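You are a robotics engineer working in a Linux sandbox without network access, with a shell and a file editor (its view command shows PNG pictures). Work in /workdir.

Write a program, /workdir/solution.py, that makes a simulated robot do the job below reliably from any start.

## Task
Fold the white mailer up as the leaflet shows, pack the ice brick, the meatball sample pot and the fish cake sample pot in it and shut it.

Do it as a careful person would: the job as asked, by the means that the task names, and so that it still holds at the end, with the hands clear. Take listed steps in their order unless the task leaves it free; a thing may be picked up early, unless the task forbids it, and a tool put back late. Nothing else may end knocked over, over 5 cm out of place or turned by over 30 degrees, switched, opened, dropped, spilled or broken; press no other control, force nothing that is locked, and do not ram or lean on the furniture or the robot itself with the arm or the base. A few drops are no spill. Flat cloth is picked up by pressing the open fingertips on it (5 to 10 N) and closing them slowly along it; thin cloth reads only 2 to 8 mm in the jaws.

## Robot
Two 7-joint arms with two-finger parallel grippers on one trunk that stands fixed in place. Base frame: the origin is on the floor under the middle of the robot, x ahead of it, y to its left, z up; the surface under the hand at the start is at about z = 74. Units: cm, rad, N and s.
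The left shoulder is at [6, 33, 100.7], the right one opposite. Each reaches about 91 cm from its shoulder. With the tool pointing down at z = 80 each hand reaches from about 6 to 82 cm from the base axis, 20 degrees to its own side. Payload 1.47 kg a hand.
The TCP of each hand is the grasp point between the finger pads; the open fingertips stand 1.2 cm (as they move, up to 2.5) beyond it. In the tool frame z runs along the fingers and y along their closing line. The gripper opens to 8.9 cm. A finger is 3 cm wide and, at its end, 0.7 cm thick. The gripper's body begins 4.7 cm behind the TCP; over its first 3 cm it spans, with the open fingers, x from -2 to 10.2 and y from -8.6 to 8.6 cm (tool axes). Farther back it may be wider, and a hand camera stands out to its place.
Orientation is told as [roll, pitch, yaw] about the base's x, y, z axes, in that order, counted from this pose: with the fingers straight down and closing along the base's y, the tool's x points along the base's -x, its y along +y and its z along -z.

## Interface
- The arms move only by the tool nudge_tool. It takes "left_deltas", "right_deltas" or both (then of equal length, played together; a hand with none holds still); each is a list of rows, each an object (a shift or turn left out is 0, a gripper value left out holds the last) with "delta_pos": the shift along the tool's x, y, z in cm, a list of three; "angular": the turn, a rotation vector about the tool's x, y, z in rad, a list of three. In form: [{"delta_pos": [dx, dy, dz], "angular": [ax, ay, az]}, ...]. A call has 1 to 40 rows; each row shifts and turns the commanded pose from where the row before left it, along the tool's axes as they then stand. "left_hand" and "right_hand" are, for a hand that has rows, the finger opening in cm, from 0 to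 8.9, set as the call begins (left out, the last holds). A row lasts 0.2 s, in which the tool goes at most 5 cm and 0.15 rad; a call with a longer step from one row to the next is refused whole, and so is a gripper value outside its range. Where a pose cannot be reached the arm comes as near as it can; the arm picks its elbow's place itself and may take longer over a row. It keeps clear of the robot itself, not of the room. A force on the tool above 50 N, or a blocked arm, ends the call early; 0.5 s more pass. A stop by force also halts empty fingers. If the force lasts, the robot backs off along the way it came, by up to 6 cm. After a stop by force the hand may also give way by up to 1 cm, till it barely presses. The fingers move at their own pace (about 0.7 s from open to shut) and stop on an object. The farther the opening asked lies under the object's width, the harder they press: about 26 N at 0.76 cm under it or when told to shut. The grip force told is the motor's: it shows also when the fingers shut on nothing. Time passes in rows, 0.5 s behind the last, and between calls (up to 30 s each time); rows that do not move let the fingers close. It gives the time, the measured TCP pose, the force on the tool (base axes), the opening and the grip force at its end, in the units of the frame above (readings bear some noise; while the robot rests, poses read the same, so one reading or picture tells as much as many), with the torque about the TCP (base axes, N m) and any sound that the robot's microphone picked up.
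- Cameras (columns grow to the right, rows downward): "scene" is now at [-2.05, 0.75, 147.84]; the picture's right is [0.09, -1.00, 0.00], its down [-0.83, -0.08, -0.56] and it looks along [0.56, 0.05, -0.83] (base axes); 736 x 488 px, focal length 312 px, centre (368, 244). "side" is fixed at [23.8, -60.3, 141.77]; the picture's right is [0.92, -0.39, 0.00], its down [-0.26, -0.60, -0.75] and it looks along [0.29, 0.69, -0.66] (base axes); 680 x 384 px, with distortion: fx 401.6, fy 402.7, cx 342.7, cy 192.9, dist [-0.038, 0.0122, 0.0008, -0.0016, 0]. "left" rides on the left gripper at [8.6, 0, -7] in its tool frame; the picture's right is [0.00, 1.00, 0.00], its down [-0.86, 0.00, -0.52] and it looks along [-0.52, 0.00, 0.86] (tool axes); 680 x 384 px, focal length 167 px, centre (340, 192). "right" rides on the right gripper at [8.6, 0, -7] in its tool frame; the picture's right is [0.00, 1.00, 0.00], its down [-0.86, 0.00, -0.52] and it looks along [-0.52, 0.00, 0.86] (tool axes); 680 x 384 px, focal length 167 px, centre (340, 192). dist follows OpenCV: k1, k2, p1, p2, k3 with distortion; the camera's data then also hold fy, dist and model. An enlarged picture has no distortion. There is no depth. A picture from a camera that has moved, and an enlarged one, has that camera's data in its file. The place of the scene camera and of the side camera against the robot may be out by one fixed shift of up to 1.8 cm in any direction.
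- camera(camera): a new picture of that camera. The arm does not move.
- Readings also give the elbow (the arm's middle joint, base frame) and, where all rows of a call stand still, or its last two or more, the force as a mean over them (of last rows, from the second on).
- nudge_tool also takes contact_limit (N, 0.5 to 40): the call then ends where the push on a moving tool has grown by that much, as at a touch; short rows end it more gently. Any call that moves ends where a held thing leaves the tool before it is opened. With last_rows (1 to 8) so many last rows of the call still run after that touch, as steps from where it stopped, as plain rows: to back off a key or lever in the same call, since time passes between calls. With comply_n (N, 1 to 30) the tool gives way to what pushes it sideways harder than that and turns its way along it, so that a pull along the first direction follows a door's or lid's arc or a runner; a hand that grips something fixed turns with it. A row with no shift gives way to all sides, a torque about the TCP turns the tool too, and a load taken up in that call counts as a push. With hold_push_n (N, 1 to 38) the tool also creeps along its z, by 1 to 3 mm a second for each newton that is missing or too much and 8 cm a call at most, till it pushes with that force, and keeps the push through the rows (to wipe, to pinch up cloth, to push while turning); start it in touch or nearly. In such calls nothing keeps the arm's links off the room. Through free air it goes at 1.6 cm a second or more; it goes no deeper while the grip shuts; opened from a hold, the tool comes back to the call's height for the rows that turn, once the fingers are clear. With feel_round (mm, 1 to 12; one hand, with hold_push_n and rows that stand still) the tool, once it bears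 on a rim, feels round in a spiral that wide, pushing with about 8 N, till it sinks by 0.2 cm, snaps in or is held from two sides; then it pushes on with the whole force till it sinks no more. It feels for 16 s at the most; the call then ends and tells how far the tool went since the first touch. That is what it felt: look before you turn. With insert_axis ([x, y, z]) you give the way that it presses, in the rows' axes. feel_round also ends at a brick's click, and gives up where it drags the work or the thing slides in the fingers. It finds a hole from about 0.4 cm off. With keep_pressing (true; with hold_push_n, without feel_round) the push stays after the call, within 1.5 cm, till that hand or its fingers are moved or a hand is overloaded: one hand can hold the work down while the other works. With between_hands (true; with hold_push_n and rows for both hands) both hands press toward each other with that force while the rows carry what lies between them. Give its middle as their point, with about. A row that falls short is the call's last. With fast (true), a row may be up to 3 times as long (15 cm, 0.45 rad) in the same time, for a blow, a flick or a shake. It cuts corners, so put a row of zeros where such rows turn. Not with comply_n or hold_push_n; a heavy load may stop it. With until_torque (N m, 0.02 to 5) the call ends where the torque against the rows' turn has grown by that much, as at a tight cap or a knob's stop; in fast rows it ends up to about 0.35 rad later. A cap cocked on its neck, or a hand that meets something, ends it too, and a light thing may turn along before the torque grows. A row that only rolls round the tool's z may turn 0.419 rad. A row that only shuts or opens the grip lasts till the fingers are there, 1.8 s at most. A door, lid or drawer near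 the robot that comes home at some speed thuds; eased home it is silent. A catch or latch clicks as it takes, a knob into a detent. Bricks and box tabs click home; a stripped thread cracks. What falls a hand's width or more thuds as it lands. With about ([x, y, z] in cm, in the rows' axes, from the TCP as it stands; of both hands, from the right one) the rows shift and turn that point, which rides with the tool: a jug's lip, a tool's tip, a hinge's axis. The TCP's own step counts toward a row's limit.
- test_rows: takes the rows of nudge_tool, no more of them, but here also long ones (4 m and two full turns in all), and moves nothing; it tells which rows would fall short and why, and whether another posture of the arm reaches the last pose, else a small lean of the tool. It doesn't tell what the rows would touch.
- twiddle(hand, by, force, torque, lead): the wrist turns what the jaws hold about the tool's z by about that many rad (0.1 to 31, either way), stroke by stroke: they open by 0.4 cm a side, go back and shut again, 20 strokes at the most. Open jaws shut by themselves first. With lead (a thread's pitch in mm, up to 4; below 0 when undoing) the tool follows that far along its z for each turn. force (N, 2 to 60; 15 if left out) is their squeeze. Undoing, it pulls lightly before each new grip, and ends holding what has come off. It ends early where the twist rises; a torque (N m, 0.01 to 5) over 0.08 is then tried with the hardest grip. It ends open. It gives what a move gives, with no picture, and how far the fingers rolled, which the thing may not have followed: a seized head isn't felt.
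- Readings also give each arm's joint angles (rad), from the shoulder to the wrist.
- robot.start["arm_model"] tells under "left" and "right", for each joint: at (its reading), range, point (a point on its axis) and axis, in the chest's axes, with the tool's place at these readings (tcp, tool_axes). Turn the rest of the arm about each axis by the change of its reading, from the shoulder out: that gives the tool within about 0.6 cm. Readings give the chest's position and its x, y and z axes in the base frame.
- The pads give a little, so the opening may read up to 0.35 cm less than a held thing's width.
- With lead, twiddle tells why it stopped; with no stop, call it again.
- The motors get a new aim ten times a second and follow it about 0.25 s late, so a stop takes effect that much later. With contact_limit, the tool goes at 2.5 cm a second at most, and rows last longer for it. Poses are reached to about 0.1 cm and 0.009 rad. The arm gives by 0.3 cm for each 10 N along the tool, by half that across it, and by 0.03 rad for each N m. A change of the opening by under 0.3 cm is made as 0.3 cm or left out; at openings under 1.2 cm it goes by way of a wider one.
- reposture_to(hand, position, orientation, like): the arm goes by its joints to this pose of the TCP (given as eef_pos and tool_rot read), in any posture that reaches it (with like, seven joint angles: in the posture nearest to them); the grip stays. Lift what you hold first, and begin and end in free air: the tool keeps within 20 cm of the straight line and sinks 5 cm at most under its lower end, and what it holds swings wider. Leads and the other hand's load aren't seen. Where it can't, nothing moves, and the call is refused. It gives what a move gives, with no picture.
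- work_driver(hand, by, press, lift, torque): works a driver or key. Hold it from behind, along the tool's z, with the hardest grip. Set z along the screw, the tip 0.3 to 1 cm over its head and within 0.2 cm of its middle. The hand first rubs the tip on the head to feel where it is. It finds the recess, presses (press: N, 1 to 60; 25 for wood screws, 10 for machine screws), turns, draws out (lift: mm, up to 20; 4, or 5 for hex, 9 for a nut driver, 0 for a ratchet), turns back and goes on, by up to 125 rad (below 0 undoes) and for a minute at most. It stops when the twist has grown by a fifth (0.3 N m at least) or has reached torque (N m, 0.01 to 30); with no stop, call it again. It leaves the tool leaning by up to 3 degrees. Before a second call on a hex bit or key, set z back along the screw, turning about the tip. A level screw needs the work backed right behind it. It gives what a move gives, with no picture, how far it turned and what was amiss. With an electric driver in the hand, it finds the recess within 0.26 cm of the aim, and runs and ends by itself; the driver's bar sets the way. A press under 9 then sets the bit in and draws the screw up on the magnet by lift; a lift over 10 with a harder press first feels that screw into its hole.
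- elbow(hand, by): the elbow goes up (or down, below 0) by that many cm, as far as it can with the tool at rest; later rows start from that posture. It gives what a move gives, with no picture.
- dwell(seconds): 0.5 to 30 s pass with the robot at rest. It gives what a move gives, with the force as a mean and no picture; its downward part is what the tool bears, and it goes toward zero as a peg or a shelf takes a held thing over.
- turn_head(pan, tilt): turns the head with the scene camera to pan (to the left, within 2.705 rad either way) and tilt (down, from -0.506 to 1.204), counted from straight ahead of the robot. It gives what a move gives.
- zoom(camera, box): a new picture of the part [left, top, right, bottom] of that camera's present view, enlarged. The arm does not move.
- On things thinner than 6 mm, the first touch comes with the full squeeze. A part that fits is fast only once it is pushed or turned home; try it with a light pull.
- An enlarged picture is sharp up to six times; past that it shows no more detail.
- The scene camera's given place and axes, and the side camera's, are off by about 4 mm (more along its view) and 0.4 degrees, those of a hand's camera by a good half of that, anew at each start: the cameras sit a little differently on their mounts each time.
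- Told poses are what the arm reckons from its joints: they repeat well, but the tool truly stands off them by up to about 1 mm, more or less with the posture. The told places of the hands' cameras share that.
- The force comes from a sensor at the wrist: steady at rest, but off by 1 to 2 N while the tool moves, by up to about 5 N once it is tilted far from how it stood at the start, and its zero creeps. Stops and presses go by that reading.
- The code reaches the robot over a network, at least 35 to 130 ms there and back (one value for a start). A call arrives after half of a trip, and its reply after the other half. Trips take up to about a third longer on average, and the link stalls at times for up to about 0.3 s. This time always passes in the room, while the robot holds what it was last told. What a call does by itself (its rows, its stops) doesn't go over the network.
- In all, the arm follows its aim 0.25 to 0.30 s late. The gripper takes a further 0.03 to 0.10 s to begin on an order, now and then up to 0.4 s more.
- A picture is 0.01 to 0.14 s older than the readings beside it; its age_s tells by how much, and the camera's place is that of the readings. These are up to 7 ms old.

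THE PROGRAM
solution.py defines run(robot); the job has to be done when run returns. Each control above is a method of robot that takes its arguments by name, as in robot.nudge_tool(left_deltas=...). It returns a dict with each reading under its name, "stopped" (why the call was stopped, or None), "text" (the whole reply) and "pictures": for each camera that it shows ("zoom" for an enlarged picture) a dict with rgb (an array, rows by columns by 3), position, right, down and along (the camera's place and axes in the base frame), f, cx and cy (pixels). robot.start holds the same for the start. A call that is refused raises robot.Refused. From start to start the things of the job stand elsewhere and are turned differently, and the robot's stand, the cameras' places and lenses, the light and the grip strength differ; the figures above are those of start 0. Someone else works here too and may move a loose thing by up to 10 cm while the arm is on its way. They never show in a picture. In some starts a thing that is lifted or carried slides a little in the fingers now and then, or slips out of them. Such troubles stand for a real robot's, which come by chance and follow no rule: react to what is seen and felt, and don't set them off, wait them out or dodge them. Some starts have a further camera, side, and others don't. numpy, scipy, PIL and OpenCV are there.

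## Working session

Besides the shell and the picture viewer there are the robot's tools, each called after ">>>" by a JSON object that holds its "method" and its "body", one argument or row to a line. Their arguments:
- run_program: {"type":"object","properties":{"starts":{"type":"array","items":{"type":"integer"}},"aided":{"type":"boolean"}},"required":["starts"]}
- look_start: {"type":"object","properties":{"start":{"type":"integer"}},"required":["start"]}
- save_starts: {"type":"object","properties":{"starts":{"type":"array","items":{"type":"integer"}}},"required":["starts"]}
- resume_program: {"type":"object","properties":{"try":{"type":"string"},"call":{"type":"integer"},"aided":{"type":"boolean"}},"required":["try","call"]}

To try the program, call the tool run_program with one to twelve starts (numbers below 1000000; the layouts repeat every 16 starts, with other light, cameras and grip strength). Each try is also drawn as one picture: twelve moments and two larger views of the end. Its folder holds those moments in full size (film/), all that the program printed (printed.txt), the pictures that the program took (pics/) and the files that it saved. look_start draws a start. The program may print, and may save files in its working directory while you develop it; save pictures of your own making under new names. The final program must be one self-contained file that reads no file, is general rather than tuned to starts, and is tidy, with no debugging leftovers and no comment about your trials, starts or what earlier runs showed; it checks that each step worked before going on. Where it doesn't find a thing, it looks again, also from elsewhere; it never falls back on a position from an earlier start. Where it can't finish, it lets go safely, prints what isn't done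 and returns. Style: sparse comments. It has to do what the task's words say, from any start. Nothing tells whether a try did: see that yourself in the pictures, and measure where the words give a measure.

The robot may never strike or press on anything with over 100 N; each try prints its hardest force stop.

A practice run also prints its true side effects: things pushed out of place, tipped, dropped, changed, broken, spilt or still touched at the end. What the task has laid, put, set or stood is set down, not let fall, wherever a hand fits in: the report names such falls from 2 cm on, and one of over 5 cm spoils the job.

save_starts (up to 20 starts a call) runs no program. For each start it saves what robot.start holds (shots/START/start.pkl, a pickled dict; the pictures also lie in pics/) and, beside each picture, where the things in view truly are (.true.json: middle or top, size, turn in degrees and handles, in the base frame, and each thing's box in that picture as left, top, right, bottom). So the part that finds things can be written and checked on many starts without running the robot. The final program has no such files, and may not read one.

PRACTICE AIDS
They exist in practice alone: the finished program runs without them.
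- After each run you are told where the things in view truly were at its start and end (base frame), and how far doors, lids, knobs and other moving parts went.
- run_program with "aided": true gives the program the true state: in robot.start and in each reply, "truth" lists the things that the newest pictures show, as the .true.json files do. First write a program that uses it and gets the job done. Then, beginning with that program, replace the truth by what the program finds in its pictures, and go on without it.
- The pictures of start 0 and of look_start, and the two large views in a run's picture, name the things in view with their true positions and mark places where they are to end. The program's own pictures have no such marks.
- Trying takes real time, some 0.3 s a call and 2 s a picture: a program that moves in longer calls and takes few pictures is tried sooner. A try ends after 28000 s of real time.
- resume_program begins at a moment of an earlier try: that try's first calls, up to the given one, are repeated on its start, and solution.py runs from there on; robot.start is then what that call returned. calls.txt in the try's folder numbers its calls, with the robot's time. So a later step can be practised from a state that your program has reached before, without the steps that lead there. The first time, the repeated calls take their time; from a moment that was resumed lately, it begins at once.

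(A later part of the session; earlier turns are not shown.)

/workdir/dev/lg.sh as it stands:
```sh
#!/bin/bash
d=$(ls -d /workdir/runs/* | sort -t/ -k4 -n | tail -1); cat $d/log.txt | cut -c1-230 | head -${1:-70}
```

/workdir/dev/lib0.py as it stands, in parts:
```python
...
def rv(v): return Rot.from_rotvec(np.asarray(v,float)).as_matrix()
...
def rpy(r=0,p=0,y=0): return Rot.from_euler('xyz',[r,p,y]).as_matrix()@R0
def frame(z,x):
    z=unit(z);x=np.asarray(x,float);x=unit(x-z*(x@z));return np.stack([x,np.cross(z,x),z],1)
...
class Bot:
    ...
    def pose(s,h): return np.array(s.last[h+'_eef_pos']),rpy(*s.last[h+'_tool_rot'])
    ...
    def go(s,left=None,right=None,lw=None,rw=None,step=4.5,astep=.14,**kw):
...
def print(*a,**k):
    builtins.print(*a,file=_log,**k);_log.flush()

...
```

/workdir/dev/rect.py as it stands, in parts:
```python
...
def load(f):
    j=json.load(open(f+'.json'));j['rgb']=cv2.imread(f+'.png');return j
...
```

```bash
cd /workdir; dev/lg.sh; python3 - <<'E'
import pickle,numpy as np,cv2,glob
o=pickle.load(open(sorted(glob.glob('runs/*/grip.pkl'))[-1],'rb'));S=28;ims=[]
for k,(q,R,w,p) in enumerate(o):
    a,z=np.meshgrid(np.arange(-12*S,12*S)/S,np.arange(-19*S,4*S)/S)
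    ax=0 if k==2 else 1
    P=q+a[...,None]*R[:,ax]+z[...,None]*R[:,2];d=P-p['position'];t=d@p['along']
    im=cv2.remap(p['rgb'][...,::-1].copy(),(p['cx']-.5+p['f']*(d@p['right'])/t).astype('f'),(p['cy']-.5+p['f']*(d@p['down'])/t).astype('f'),cv2.INTER_CUBIC)
    im=(255*(im/255)**.55).astype('uint8')
    for x in range(-12,12,2): cv2.line(im,((x+12)*S,0),((x+12)*S,23*S),(0,0,255) if x==0 else (255,150,0),1);cv2.putText(im,str(x),((x+12)*S+2,12),0,.45,(0,0,255))
    for y in range(-18,4,2): cv2.line(im,(0,(y+19)*S),(24*S,(y+19)*S),(0,0,255) if y==0 else (255,150,0),1);cv2.putText(im,str(y),(2,(y+19)*S-2),0,.45,(0,0,255))
    ims.append(im)
cv2.imwrite('/tmp/a.png',np.vstack([np.hstack(ims[:2]),np.hstack(ims[2:])]))
E
```

```text
REACH ['right hand out of reach, approached as far as the arm can: row 6 (row 6: the arm is stretched; short by 4.0 cm and 0.07 rad)']
ABORTTraceback (most recent call last):
  File "<stdin>", line 2, in <module>
IndexError: list index out of range
```

View /tmp/a.png

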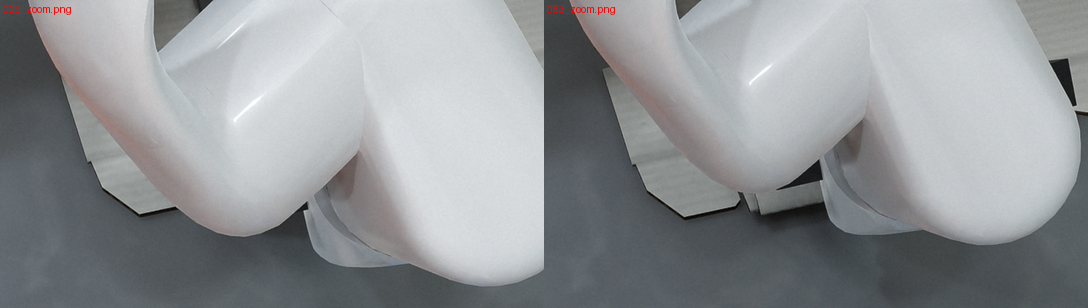

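```bash
cd /workdir; ls; ls dev; cat dev/lib0.py; cat dev/lg.sh; cat dev/mont.py
```

```text
dev
pics
runs
shots
solution.py
start0
e1.py
e10.py
e2.py
e3.py
e4.py
e5.py
e6.py
e7.py
e8.py
e9.py
geo.py
lg.sh
lib0.py
mont.py
rect.py
import numpy as np, cv2, time
from scipy.spatial.transform import Rotation as Rot
np.set_printoptions(precision=2,suppress=True,linewidth=200)
R0=np.diag([-1.,1,-1])
def rv(v): return Rot.from_rotvec(np.asarray(v,float)).as_matrix()
def lg(R): return Rot.from_matrix(R).as_rotvec()
def unit(v):
    v=np.asarray(v,float);return v/np.linalg.norm(v)
def rpy(r=0,p=0,y=0): return Rot.from_euler('xyz',[r,p,y]).as_matrix()@R0
def frame(z,x):
    z=unit(z);x=np.asarray(x,float);x=unit(x-z*(x@z));return np.stack([x,np.cross(z,x),z],1)
def tipz(w):
    c=np.clip((w/2+2.6-3.5)/5.5,-1,1);return 5.91+5.5*np.sqrt(1-c*c)+6.1-15
class Bot:
    def __init__(s,robot):
        s.r=robot;s.last=dict(robot.start);s.cmd={};s.ang={};s.T={}
        s.take(robot.start)
        for h in('left','right'): s.sync(h)
    def take(s,r):
        s.last.update({k:v for k,v in r.items()})
        for t in r.get('truth',None) or []:
            if isinstance(t,dict): s.T[t['name'].replace('white mailer ','')]=t
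        return r
    def pose(s,h): return np.array(s.last[h+'_eef_pos']),rpy(*s.last[h+'_tool_rot'])
    def F(s,h): return np.array(s.last[h+'_contact_force'])
    def sync(s,h): s.cmd[h]=s.pose(h)
    def go(s,left=None,right=None,lw=None,rw=None,step=4.5,astep=.14,**kw):
        paths={h:p for h,p in(('left',left),('right',right)) if p is not None}
        n=max(len(p) for p in paths.values())
        rows={h:[] for h in paths};cur={h:s.cmd[h] for h in paths}
        for i in range(n):
            tg={h:paths[h][min(i,len(paths[h])-1)] for h in paths}
            k=1
            for h in paths:
                k=max(k,int(np.ceil(np.linalg.norm(tg[h][0]-cur[h][0])/step-1e-9)),int(np.ceil(np.linalg.norm(lg(cur[h][1].T@tg[h][1]))/astep-1e-9)))
            for h in paths:
                p,R=cur[h];d=(np.asarray(tg[h][0],float)-p)/k;a=lg(R.T@tg[h][1])/k
                for j in range(k):
                    rows[h].append({'delta_pos':[float(x) for x in R.T@d],'angular':[float(x) for x in a]});R=R@rv(a)
                cur[h]=(np.asarray(tg[h][0],float),tg[h][1])
        N=len(next(iter(rows.values())))
        for i in range(0,N,40):
            a={h+'_deltas':rows[h][i:i+40] for h in rows}
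            if i==0 and lw is not None: a['left_hand']=lw
            if i==0 and rw is not None: a['right_hand']=rw
            r=s.take(s.r.nudge_tool(**a,**kw))
            if r['stopped']:
                print('STOPPED',r['stopped'][:90])
                for h in paths: s.sync(h)
                if 'contact_limit' not in kw: raise Abort()
                return r
            if 'out of reach' in r['text'] or 'as far as' in r['text']:
                print('REACH',[l for l in r['text'].split('\n') if 'reach' in l or 'as far as' in l])
                raise Abort()
        s.cmd.update(cur)
        if 'hold_push_n' in kw:
            for h in paths: s.sync(h)
        ex=r['text'].split('head pan')[-1].split('\n')[1:]+[l for l in r['text'].split('\n') if 'sound' in l or 'heard' in l]
        if ex: print('NOTE',ex)
        for h in paths:
            e=np.linalg.norm(s.pose(h)[0]-cur[h][0]);ea=np.linalg.norm(lg(s.pose(h)[1].T@cur[h][1]))
            if (e>2 or ea>.06) and 'hold_push_n' not in kw: print('SHORT',h,round(e,2),round(ea,3))
        return r
    def st(s,tag=''):
        print(tag,'t=%.1f'%s.last['t'],*['| %s p%s c%s F%s w%.2f'%(h[0],s.pose(h)[0],s.pose(h)[0]-s.cmd[h][0],s.F(h),s.last[h+'_width']) for h in('left','right')])
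    def angles(s):
        print('   ',{k:v['now'] for k,v in s.T.items() if 'now' in v and abs(v['now'])>.4},s.T['white mailer']['centre'],s.T['white mailer']['yaw'],s.T['white mailer'].get('tilt'))

def yawpath(p0,p1,y0,y1,n=8):
    return [(np.asarray(p0)+(np.asarray(p1)-np.asarray(p0))*k/n,rpy(0,0,np.radians(y0+(y1-y0)*k/n))) for k in range(1,n+1)]
def look(b,P,c='side',w=90):
    p=b.r.start['pictures'][c]
    d=np.array(P)-p['position'];x=p['cx']+p['f']*(d@p['right'])/(d@p['along']);y=p['cy']+p['f']*(d@p['down'])/(d@p['along'])
    H,W=p['rgb'].shape[:2];h=w*H/W
    return b.take(b.r.zoom(camera=c,box=[int(x-w),max(0,int(y-h)),int(x+w),int(y+h)]))
import builtins
_log=open('log.txt','w')
def print(*a,**k):
    builtins.print(*a,file=_log,**k);_log.flush()

class Abort(Exception): pass
def run(robot):
    try: main(robot)
    except Abort: print('ABORT')
#!/bin/bash
d=$(ls -d /workdir/runs/* | sort -t/ -k4 -n | tail -1); cat $d/log.txt | cut -c1-230 | head -${1:-70}
import sys,glob
from PIL import Image,ImageDraw
# mont.py run pattern cols [scale] [idx...]
run=sorted(glob.glob(f'/workdir/runs/{sys.argv[1]}*'))[-1] if sys.argv[1]!='last' else sorted(glob.glob('/workdir/runs/*'),key=lambda s:int(s.split('/')[-1].split('_')[0]))[-1]
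f=sorted(glob.glob(run+'/'+sys.argv[2]));c=int(sys.argv[3]);sc=float(sys.argv[4]) if len(sys.argv)>4 else 1
if len(sys.argv)>5: f=eval('f['+sys.argv[5]+']') if ':' in sys.argv[5] else [f[int(i)] for i in sys.argv[5].split(',')]
ims=[Image.open(x) for x in f];w=int(max(i.width for i in ims)*sc);h=int(max(i.height for i in ims)*sc)
W=Image.new('RGB',(w*c,h*((len(ims)+c-1)//c)))
for j,i in enumerate(ims):
    i=i.resize((int(i.width*sc),int(i.height*sc)),Image.LANCZOS);ImageDraw.Draw(i).text((3,3),f[j].split('/')[-1],fill=(255,0,0));W.paste(i,((j%c)*w,(j//c)*h))
W.save('/tmp/a.png');print(run,len(f),W.size)
```

```bash
cd /workdir; cat dev/e5.py; echo ------; cat dev/e9.py; echo -----; cat dev/e10.py; ls shots/14 shots/14/pics; ls -d tries* runs* 2>/dev/null
```

```text
def run(robot):
    b=Bot(robot);D=np.radians
    C=np.array([41.35,1.4,74.]);M=np.array([[0,1,0],[-1,0,0],[0,0,1.]])
    W=lambda u,v,w: C+M@[u,v,w]
    def at(tip,R,off=(0,0,2.43)): return (tip-R@np.array(off),R)
    def sh(tag):
        T=b.T;print(tag,'L',b.F('left'),'R',b.F('right'),b.pose('right')[0]-b.cmd['right'][0],T['front wall']['now'],T['front wall']['centre'],T['white mailer']['centre'],T['white mailer']['yaw'])
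    b.go(right=yawpath(b.cmd['right'][0],[40,-16,92],0,0),left=yawpath(b.cmd['left'][0],[42,20,92],0,180),lw=0,rw=0);b.st()
    RL=rv([-D(40),0,0])@rpy(0,0,D(180))
    RR=rv([D(0),0,0])@rpy(0,0,D(0))
    o=(-1.5,0,2.43)
    b.go(left=[at(W(2.5,0,4),RL)],right=[at(W(2.5,-11.5,4),RR,o)])
    b.go(left=[at(W(2.5,0,1.2),RL)],right=[at(W(2.5,-11.5,.6),RR,o)]);b.st()
    b.go(left=[at(W(2.5,0,-0.8),RL)]);b.st('hold')
    b.go(right=[at(W(2.5,-11,.05),RR,o)]);b.st()
    for v in (-10.4,-10.2,-10,-9.85):
        b.go(right=[at(W(2.5,v,.05),RR,o)]);sh(f'v{v}')
    for a in (3,6,9,12,15,20,25,30,37,45,60,75,90,105,120):
        v=-5.15-4.7*np.cos(D(a));w=min(5.3*np.sin(D(a)),3.5)
        b.go(right=[at(W(2.5,v,.05+w),RR,o)],step=.3);sh(f'a{a}')
        if a==20: look(b,W(3,-8,2))
    look(b,W(3,-8,2))
    for v in (-4,-5,-6,-7,-8,-10):
        b.go(right=[at(W(2.5,v,3.5),RR,o)],step=.5);sh(f'v{v}')
    for i in range(3):
        b.take(robot.dwell(seconds=5));sh('')
    look(b,W(3,-8,2))
------
def main(robot):
    b=Bot(robot);D=np.radians
    M=np.array([[0,1,0],[-1,0,0],[0,0,1.]]);C=np.array([41.4,1.4,74.])
    W=lambda u,v,w: C+M@[u,v,w]
    def at(tip,R,off=(0,0,2.43)): return (tip-R@np.array(off),R)
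    def sh(tag):
        T=b.T;print(tag,'R',b.F('right'),[T['right '+k]['now'] for k in('outer wall','wall top','inner wall')],T['white mailer']['centre'],T['white mailer']['yaw'])
    b.go(right=yawpath(b.cmd['right'][0],[42,-22,92],0,-270),left=yawpath(b.cmd['left'][0],[42,10,92],0,180),lw=0,rw=0)
    RL=rv([-D(50),0,0])@rpy(0,0,D(180))
    RR=rpy(0,0,D(90));o=(-1.5,0,2.43)
    b.go(left=[at(W(-3,0,4),RL)],right=[at(W(21.5,2.5,4),RR,o)])
    b.go(left=[at(W(-3,0,1.2),RL)],right=[at(W(21.5,2.5,.6),RR,o)])
    b.go(left=[at(W(-3,0,-.3),RL)]);look(b,W(18,0,2),w=50)
    C[:2]=b.T['white mailer']['centre'][:2]
    def arc(a,r): return at(W(9.33+r*np.cos(D(a)),2.5,.04+11.15*np.sin(D(a))),RR,o)
    b.go(right=[at(W(21,2.5,.04),RR,o),arc(0,10.85),arc(0,10.85)]+[arc(a,10.85-max(0,a-20)*.04) for a in (2,4,7,10,14,18,24,30,36,42,48,55)],step=.5);sh('lift')
    p,R=b.cmd['right'];b.go(right=[(p+[0,-7,0],R),(p+[0,-10,0],R)]);sh('rel')
    RR=rv([D(50),0,0])@rpy(0,0,D(180));o=(0,-.7,2.25)
    b.go(right=[at(W(24,0,1.4),RR,o)])
    def arc(a,r=4.6): return at(W(9.33+r*np.cos(D(a))+.15*np.sin(D(a)),0,.14+r*np.sin(D(a))-.15*np.cos(D(a))),RR,o)
    b.go(right=[at(W(19,0,1.4),RR,o),at(W(17,0,1.8),RR,o),arc(25)],step=1);a=25
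    for top in (50,70,90,110,130,150):
        for a in np.r_[np.arange(a+15,top,15),top]:
            b.go(right=[arc(a),arc(a)])
            if top in(50,90): sh(f'a{a}')
        sh('top')
        if top==110:
            for i in range(2): b.take(robot.dwell(seconds=10));sh('hold')
        if top in(90,150): look(b,W(10,0,4),w=70)
        a=top-45;b.go(right=[arc(x) for x in np.linspace(top,max(a,20),6)]);sh('   rel')
        if top in(90,110):
            for i in range(2): b.take(robot.dwell(seconds=10));sh('   wait')
-----
import pickle
def main(robot):
    b=Bot(robot);D=np.radians
    r=robot.turn_head(pan=0,tilt=.45);p=robot.camera(camera='scene')['pictures']['scene']
    P=p['position']+p['along']*60+p['down']*12
    b.go(left=[(np.array([40,40,100.]),rpy())],right=[(P,frame(p['down'],-p['along']))],rw=0)
    out=[]
    def shot():
        q,R=b.pose('right');c=q-R[:,2]*7
        d=c-p['position'];x=p['cx']+p['f']*(d@p['right'])/(d@p['along']);y=p['cy']+p['f']*(d@p['down'])/(d@p['along'])
        out.append((q,R,b.last['right_width'],robot.zoom(camera='scene',box=[int(x-95),int(y-63),int(x+95),int(y+63)])['pictures']['zoom']))
    b.go(right=[b.cmd['right']]*3);shot()
    b.go(right=[b.cmd['right']]*5,rw=8.9);shot()
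    b.go(right=[(P,b.cmd['right'][1]@rv([0,0,D(90)]))],rw=0);shot()
    b.go(right=[(P,b.cmd['right'][1]@rv([0,0,D(90)]))],rw=3);shot()
    pickle.dump(out,open('grip.pkl','wb'))
shots/14:
pics
start.pkl

shots/14/pics:
000_left.json
000_left.png
000_left.true.json
000_right.json
000_right.png
000_right.true.json
000_scene.json
000_scene.png
000_scene.true.json
000_side.json
000_side.png
000_side.true.json
runs
```

View /workdir/start0/pics/000_scene.png

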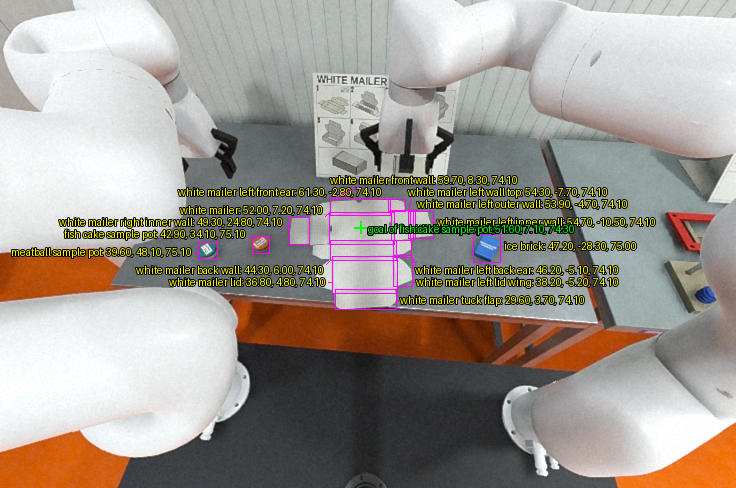

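```bash
cd /workdir; ls pics start0 start0/pics runs; cat dev/geo.py; cat dev/rect.py; cat shots/14/pics/000_scene.true.json | head -c 5000
```

```text
pics:

runs:
002_start14
003_start14
004_start14
005_start14
006_start14
007_start14
008_start14
009_start14
010_start14
011_start14
012_start14
013_start14
014_start14
015_start14

start0:
pics

start0/pics:
000_left.json
000_left.png
000_right.json
000_right.png
000_scene.json
000_scene.png
000_side.json
000_side.png
import json,glob,numpy as np
acc={}
for s in range(16):
    th={}
    for f in glob.glob(f'shots/{s}/pics/*.true.json'):
        for t in json.load(open(f))['things']: th[t['name']]=t
    m=th['white mailer'];c=np.array(m['centre']);a=np.radians(m['yaw'])
    R=np.array([[np.cos(a),-np.sin(a),0],[np.sin(a),np.cos(a),0],[0,0,1]])
    for n,t in th.items():
        if 'moves' in t:
            acc.setdefault(n,[]).append(np.r_[R.T@(t['pivot']-c),R.T@(t['centre']-c),R.T@t['axis'],R.T@(t['handles'][0]-c) if 'handles' in t else np.zeros(3), t['shut_open']])
np.set_printoptions(precision=2,suppress=True,linewidth=200)
for n in sorted(acc): print(n[13:].ljust(18),len(acc[n]),np.mean(acc[n],0))
import json,glob,numpy as np,cv2
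def load(f):
    j=json.load(open(f+'.json'));j['rgb']=cv2.imread(f+'.png');return j
def proj(p,P):
    d=P-np.array(p['position']);z=d@np.array(p['along'])
    return np.stack([p['cx']+p['f']*(d@np.array(p['right']))/z,p['cy']+p['f']*(d@np.array(p['down']))/z],-1)
S=32
u,v=np.meshgrid(np.arange(-23*S,23*S)/S,-np.arange(-27*S,13*S)/S)
P=np.stack([41.3+v,1.4-u,74.3+0*u],-1)
out=None
for k in (6,7,8,9):
    p=load(f'runs/002_start14/pics/00{k}_zoom');q=proj(p,P).astype(np.float32)
    im=cv2.remap(p['rgb'],q[...,0]-.5,q[...,1]-.5,cv2.INTER_CUBIC)
    ok=(q[...,0]>2)&(q[...,0]<733)&(q[...,1]>2)&(q[...,1]<485)
    if out is None: out=im
    else: out[ok]=im[ok]
cv2.imwrite('/tmp/rect_raw.png',out)
for x in range(-22,23,2):
    cv2.line(out,((x+23)*S,0),((x+23)*S,40*S),(0,0,255) if x==0 else (255,150,0),1);cv2.putText(out,str(x),((x+23)*S+2,12),0,.45,(0,255,255))
for y in range(-12,27,2):
    cv2.line(out,(0,(27-y)*S),(46*S,(27-y)*S),(0,0,255) if y==0 else (255,150,0),1);cv2.putText(out,str(y),(2,(27-y)*S-2),0,.45,(0,255,255))
cv2.imwrite('/tmp/a.png',out)
{"time_s": 0.0, "things": [{"name": "white mailer", "centre": [41.3, 1.4, 74.1], "size": [18.6, 10.3, 0.3], "yaw": -90.0, "tilt": 0, "foot_top_z": [74.0, 74.3], "box": [331, 230, 405, 266]}, {"name": "ice brick", "centre": [39.3, -34.6, 75.0], "size": [5.2, 7.5, 2.0], "yaw": 115.0, "tilt": 0, "foot_top_z": [74.0, 76.0], "box": [494, 241, 528, 273]}, {"name": "white mailer inside", "top": [41.7, 1.4, 74.3], "size": [14.2, 7.6], "yaw": -90.0}, {"name": "meatball sample pot", "centre": [49.0, 31.0, 75.1], "size": [4.6, 4.6, 2.2], "yaw": 112.0, "tilt": 0, "foot_top_z": [74.0, 76.2], "box": [252, 209, 270, 226]}, {"name": "fish cake sample pot", "centre": [29.4, 22.3, 75.1], "size": [4.6, 4.6, 2.2], "yaw": -35.0, "tilt": 0, "foot_top_z":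 [74.0, 76.2], "box": [270, 274, 290, 294]}, {"name": "white mailer right inner wall", "centre": [41.3, -16.5, 74.1], "handles": [[41.3, -18.3, 74.1]], "moves": "turns", "axis": [-1.0, 0.0, 0.0], "pivot": [41.3, -13.9, 74.1], "now": 0.0, "shut_open": [90.0, 0.0], "box": [427, 233, 449, 266]}, {"name": "white mailer right wall top", "centre": [41.3, -13.6, 74.1], "moves": "turns", "axis": [-1.0, 0.0, 0.0], "pivot": [41.3, -13.2, 74.1], "now": -0.0, "shut_open": [90.0, 0.0], "box": [424, 233, 429, 266]}, {"name": "white mailer right outer wall", "centre": [41.3, -10.6, 74.1], "moves": "turns", "axis": [-1.0, 0.0, 0.0], "pivot": [41.3, -7.9, 74.1], "now": -0.0, "shut_open": [90.0, 0.0], "box": [404, 231, 427, 267]}, {"name": "white mailer right back ear", "centre": [48.9, -9.8, 74.1], "handles": [[48.5, -11.5, 74.1]], "moves": "turns", "axis": [-1.0, 0.0, 0.0], "pivot": [49.2, -7.6, 74.1], "now": 0.0, "shut_open": [90.0, 0.0], "box": [403, 217, 420, 232]}, {"name": "white mailer right front ear", "centre": [33.6, -9.8, 74.1], "handles": [[34.0, -11.5, 74.1]], "moves": "turns", "axis": [-1.0, 0.0, 0.0], "pivot": [33.4, -7.6, 74.1], "now": -0.0, "shut_open": [90.0, 0.0], "box": [404, 267, 423, 285]}, {"name": "white mailer right lid wing", "centre": [56.8, -8.7, 74.1], "handles": [[57.9, -10.4, 74.1]], "moves": "turns", "axis": [-1.0, 0.0, 0.0], "pivot": [56.6, -6.8, 74.1], "now": 0.0, "shut_open": [90.0, 0.0], "box": [399, 190, 415, 216]}, {"name": "white mailer left inner wall", "centre": [41.3, 19.3, 74.1], "handles": [[41.3, 21.1, 74.1]], "moves": "turns", "axis": [1.0, 0.0, 0.0], "pivot": [41.3, 16.7, 74.1], "now": -0.0, "shut_open": [90.0, 0.0], "box": [288, 230, 313, 262]}, {"name": "white mailer left wall top", "centre": [41.3, 16.4, 74.1], "moves": "turns", "axis": [1.0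, 0.0, 0.0], "pivot": [41.3, 16.1, 74.1], "now": -0.0, "shut_open": [90.0, 0.0], "box": [308, 230, 315, 262]}, {"name": "white mailer back wall", "centre": [49.1, 1.4, 74.1], "moves": "turns", "axis": [0.0, -1.0, 0.0], "pivot": [46.4, 1.4, 74.1], "now": -0.0, "shut_open": [90.0, 0.0], "box": [336, 214, 403, 232]}, {"name": "white mailer left outer wall", "centre": [41.3, 13.4, 74.1], "moves": "turns", "axis": [1.0, 0.0, 0.0], "pivot": [41.3, 10.8, 74.1], "now": -0.0, "shut_open": [90.0, 0.0], "box": [310, 229, 335, 264]}, {"name": "white mailer front wall", "centre": [33.5, 1.4, 74.1], "moves": "turns", "axis": [0.0, 1.0, 0.0], "pivot": [36.1, 1.4, 74.1], "now": 0.0, "shut_open": [90.0, 0.0], "box": [330, 263, 405, 285]}]}
```

```bash
cd /workdir; ls runs/002_start14/pics | grep png; python3 dev/rect.py; cp /tmp/a.png /tmp/blank.png; python3 -c "
from PIL import Image
i=Image.open('/tmp/blank.png');print(i.size);i.resize((i.width*2//3,i.height*2//3)).save('/tmp/blank.png')"; python3 dev/mont.py 002 'pics/*zoom.png' 2 1 0:4
```

```text
000_left.png
000_right.png
000_scene.png
000_side.png
001_zoom.png
002_zoom.png
003_zoom.png
004_zoom.png
005_zoom.png
006_zoom.png
007_zoom.png
008_zoom.png
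009_zoom.png
(1472, 1280)
/workdir/runs/002_start14 4 (1472, 976)
```

View /tmp/blank.png

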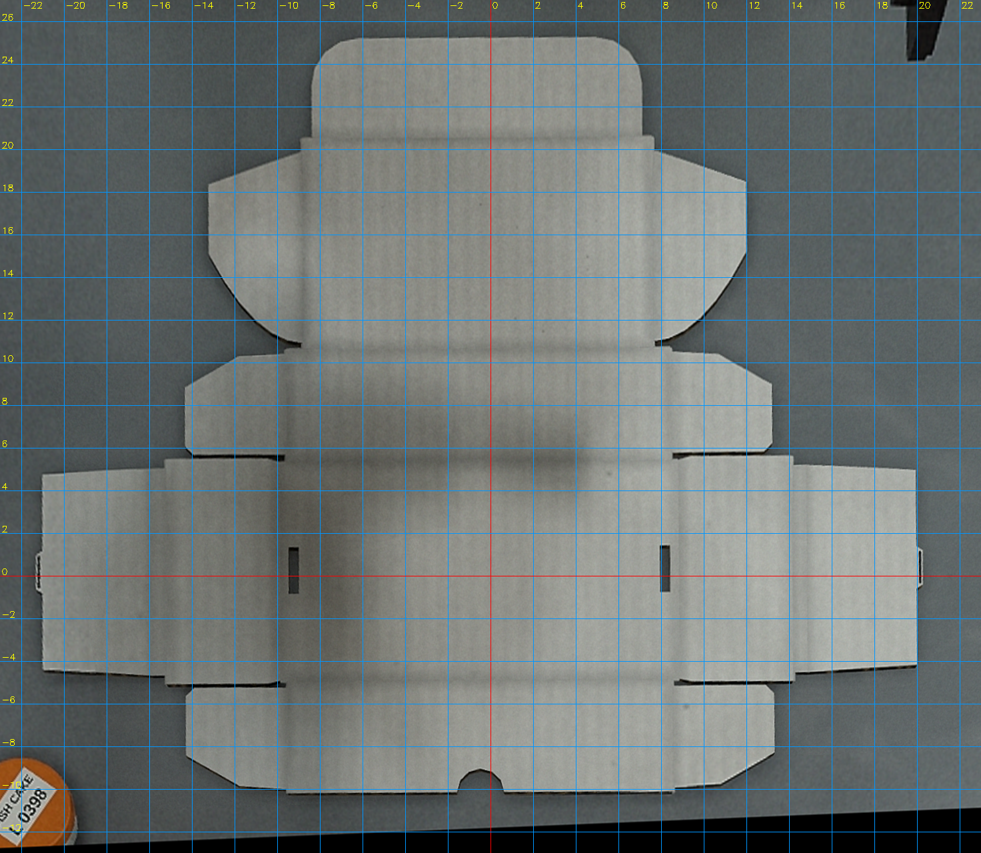

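View /tmp/a.png

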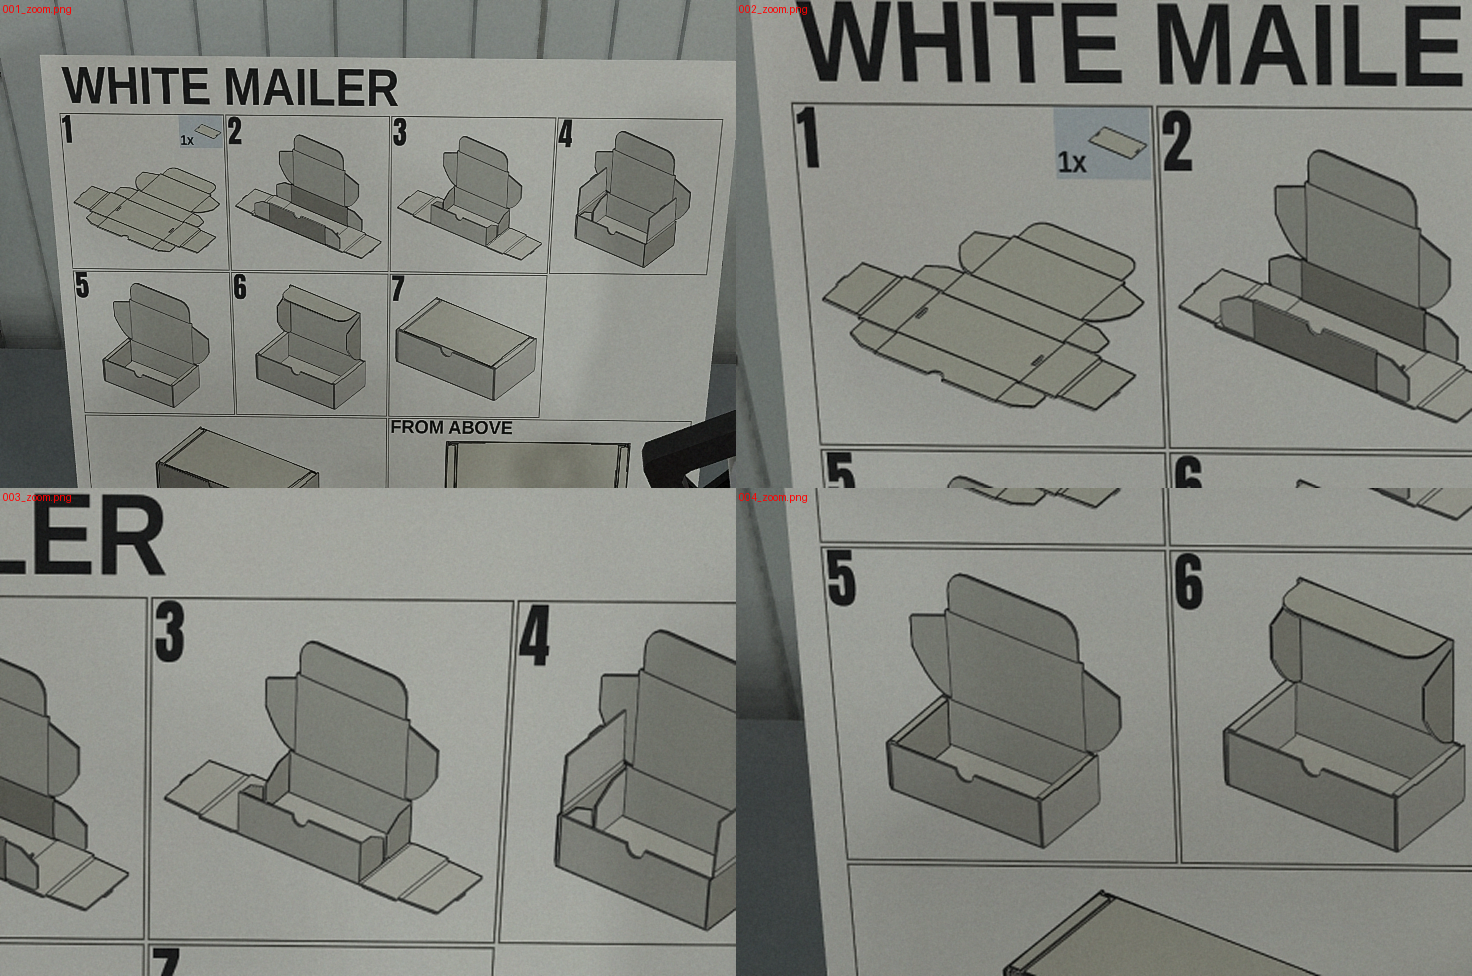

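```bash
cd /workdir; cat > dev/e10.py <<'E'
import pickle
def main(robot):
    b=Bot(robot);D=np.radians
    r=robot.turn_head(pan=0,tilt=.9);p=robot.camera(camera='scene')['pictures']['scene']
    P=p['position']+p['along']*62+np.array([0,8,0])
    b.go(left=[(np.array([40,50,100.]),rpy())],right=[(P,rpy())],rw=0)
    b.go(right=[(P,frame([0,1,0],-p['along']))])
    out=[]
    def shot():
        q,R=b.pose('right');c=q-R[:,2]*9
        d=c-p['position'];x=p['cx']+p['f']*(d@p['right'])/(d@p['along']);y=p['cy']+p['f']*(d@p['down'])/(d@p['along'])
        out.append((q,R,b.last['right_width'],robot.zoom(camera='scene',box=[int(x-105),int(y-70),int(x+105),int(y+70)])['pictures']['zoom']))
        pickle.dump(out,open('grip.pkl','wb'))
    b.go(right=[b.cmd['right']]*3);shot()
    b.go(right=[b.cmd['right']]*5,rw=8.9);shot()
    b.go(right=[b.cmd['right']]*5,rw=3);shot()
    b.go(right=[(P,b.cmd['right'][1]@rv([0,0,D(-90)]))],rw=0);shot()
E
cat dev/lib0.py dev/e10.py > solution.py; rm -f /tmp/a.png
```

```text
(no output)
```

>>> {"method": "run_program", "body": {
  "starts": [14],
  "aided": true
}}

```text
start 14: the program ran to its end; ended at 17 s after 12 calls; force stops 0; side effects: none; picture: runs/016_start14/film.png
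truly, at the start (base frame, cm): white mailer middle [41.3, 1.4, 74.1], turned -90.0 degrees; ice brick middle [39.3, -34.6, 75.0], turned 115.0 degrees; white mailer inside top [41.7, 1.4, 74.3], turned -90.0 degrees; meatball sample pot middle [49.0, 31.0, 75.1], turned 112.0 degrees; fish cake sample pot middle [29.4, 22.3, 75.1], turned -35.0 degrees; white mailer right inner wall middle [41.3, -16.5, 74.1], turned to 0.0 degrees (shut 90.0, open 0.0); white mailer right wall top middle [41.3, -13.6, 74.1], turned to -0.0 degrees (shut 90.0, open 0.0); white mailer right outer wall middle [41.3, -10.6, 74.1], turned to -0.0 degrees (shut 90.0, open 0.0); white mailer right back ear middle [48.9, -9.8, 74.1], turned to 0.0 degrees (shut 90.0, open 0.0); white mailer right front ear middle [33.6, -9.8, 74.1], turned to -0.0 degrees (shut 90.0, open 0.0); white mailer right lid wing middle [56.8, -8.7, 74.1], turned to 0.0 degrees (shut 90.0, open 0.0); white mailer left inner wall middle [41.3, 19.3, 74.1], turned to -0.0 degrees (shut 90.0, open 0.0); white mailer left wall top middle [41.3, 16.4, 74.1], turned to -0.0 degrees (shut 90.0, open 0.0); white mailer back wall middle [49.1, 1.4, 74.1], turned to -0.0 degrees (shut 90.0, open 0.0); white mailer left outer wall middle [41.3, 13.4, 74.1], turned to -0.0 degrees (shut 90.0, open 0.0); white mailer front wall middle [33.5, 1.4, 74.1], turned to 0.0 degrees (shut 90.0, open 0.0)
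truly, at the end (base frame, cm): white mailer middle [41.3, 1.4, 74.1], turned -90.0 degrees; ice brick middle [39.3, -34.6, 75.0], turned 115.0 degrees; white mailer inside top [41.7, 1.4, 74.3], turned -90.0 degrees; meatball sample pot middle [49.0, 31.0, 75.1], turned 112.0 degrees; fish cake sample pot middle [29.4, 22.3, 75.1], turned -35.0 degrees; white mailer left front ear middle [33.7, 12.7, 74.1], turned to -0.0 degrees (shut 90.0, open 0.0); white mailer left outer wall middle [41.3, 13.4, 74.1], turned to -0.0 degrees (shut 90.0, open 0.0); white mailer front wall middle [33.5, 1.4, 74.1], turned to 0.0 degrees (shut 90.0, open 0.0); white mailer left wall top middle [41.3, 16.4, 74.1], turned to -0.0 degrees (shut 90.0, open 0.0); white mailer left inner wall middle [41.3, 19.3, 74.1], turned to -0.0 degrees (shut 90.0, open 0.0); white mailer left back ear middle [49.0, 12.6, 74.1], turned to 0.0 degrees (shut 90.0, open 0.0); white mailer back wall middle [49.1, 1.4, 74.1], turned to -0.0 degrees (shut 90.0, open 0.0); white mailer right front ear middle [33.6, -9.8, 74.1], turned to -0.0 degrees (shut 90.0, open 0.0); white mailer right outer wall middle [41.3, -10.6, 74.1], turned to -0.0 degrees (shut 90.0, open 0.0); white mailer left lid wing middle [56.8, 11.5, 74.1], turned to 0.0 degrees (shut 90.0, open 0.0); white mailer lid middle [56.7, 1.4, 74.1], turned to -0.0 degrees (shut 90.0, open 0.0)
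truly, parts that move: white mailer right inner wall turns from 90 (shut) to 0 (open) degrees: 0 at the start, 0 to 0 on the way, 0 at the end; white mailer right wall top turns from 90 (shut) to 0 (open) degrees: -0 at the start, -0 to -0 on the way, -0 at the end; white mailer right outer wall turns from 90 (shut) to 0 (open) degrees: -0 at the start, -0 to -0 on the way, -0 at the end; white mailer right back ear turns from 90 (shut) to 0 (open) degrees: 0 at the start, 0 to 0 on the way, 0 at the end; white mailer right front ear turns from 90 (shut) to 0 (open) degrees: -0 at the start, -0 to -0 on the way, -0 at the end; white mailer right lid wing turns from 90 (shut) to 0 (open) degrees: 0 at the start, 0 to 0 on the way, 0 at the end; white mailer left inner wall turns from 90 (shut) to 0 (open) degrees: -0 at the start, -0 to -0 on the way, -0 at the end; white mailer left wall top turns from 90 (shut) to 0 (open) degrees: -0 at the start, -0 to -0 on the way, -0 at the end
```

```bash
cd /workdir; dev/lg.sh; cat > dev/grect.py <<'E'
import pickle,numpy as np,cv2
o=pickle.load(open('runs/016_start14/grip.pkl','rb'))
S=22;ims=[]
for i,(q,R,w,p) in enumerate(o):
    a,z=np.meshgrid(np.arange(-12*S,14*S)/S,np.arange(-24*S,4*S)/S)
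    ax=R[:,1] if i<3 else R[:,0]
    P=q+a[...,None]*ax+z[...,None]*R[:,2]
    d=P-p['position'];dz=d@p['along']
    im=cv2.remap(p['rgb'][...,::-1].copy(),(p['cx']+p['f']*(d@p['right'])/dz-.5).astype('f4'),(p['cy']+p['f']*(d@p['down'])/dz-.5).astype('f4'),cv2.INTER_CUBIC)
    im=(255*(im/255.)**.55).astype('u1')
    for k in range(-12,14,2):
        cv2.line(im,((k+12)*S,0),((k+12)*S,28*S),(0,0,255) if k==0 else (255,150,0),1);cv2.putText(im,str(k),((k+12)*S+2,12),0,.4,(0,0,200))
    for k in range(-24,4,2):
        cv2.line(im,(0,(k+24)*S),(26*S,(k+24)*S),(0,0,255) if k==0 else (255,150,0),1);cv2.putText(im,str(k),(2,(k+24)*S-2),0,.4,(0,0,200))
    ims.append(im);print(w)
cv2.imwrite('/tmp/a.png',np.vstack([np.hstack(ims[:2]),np.hstack(ims[2:])]))
E
python3 dev/grect.py
```

```text
0.0
8.88
2.96
0.0
```

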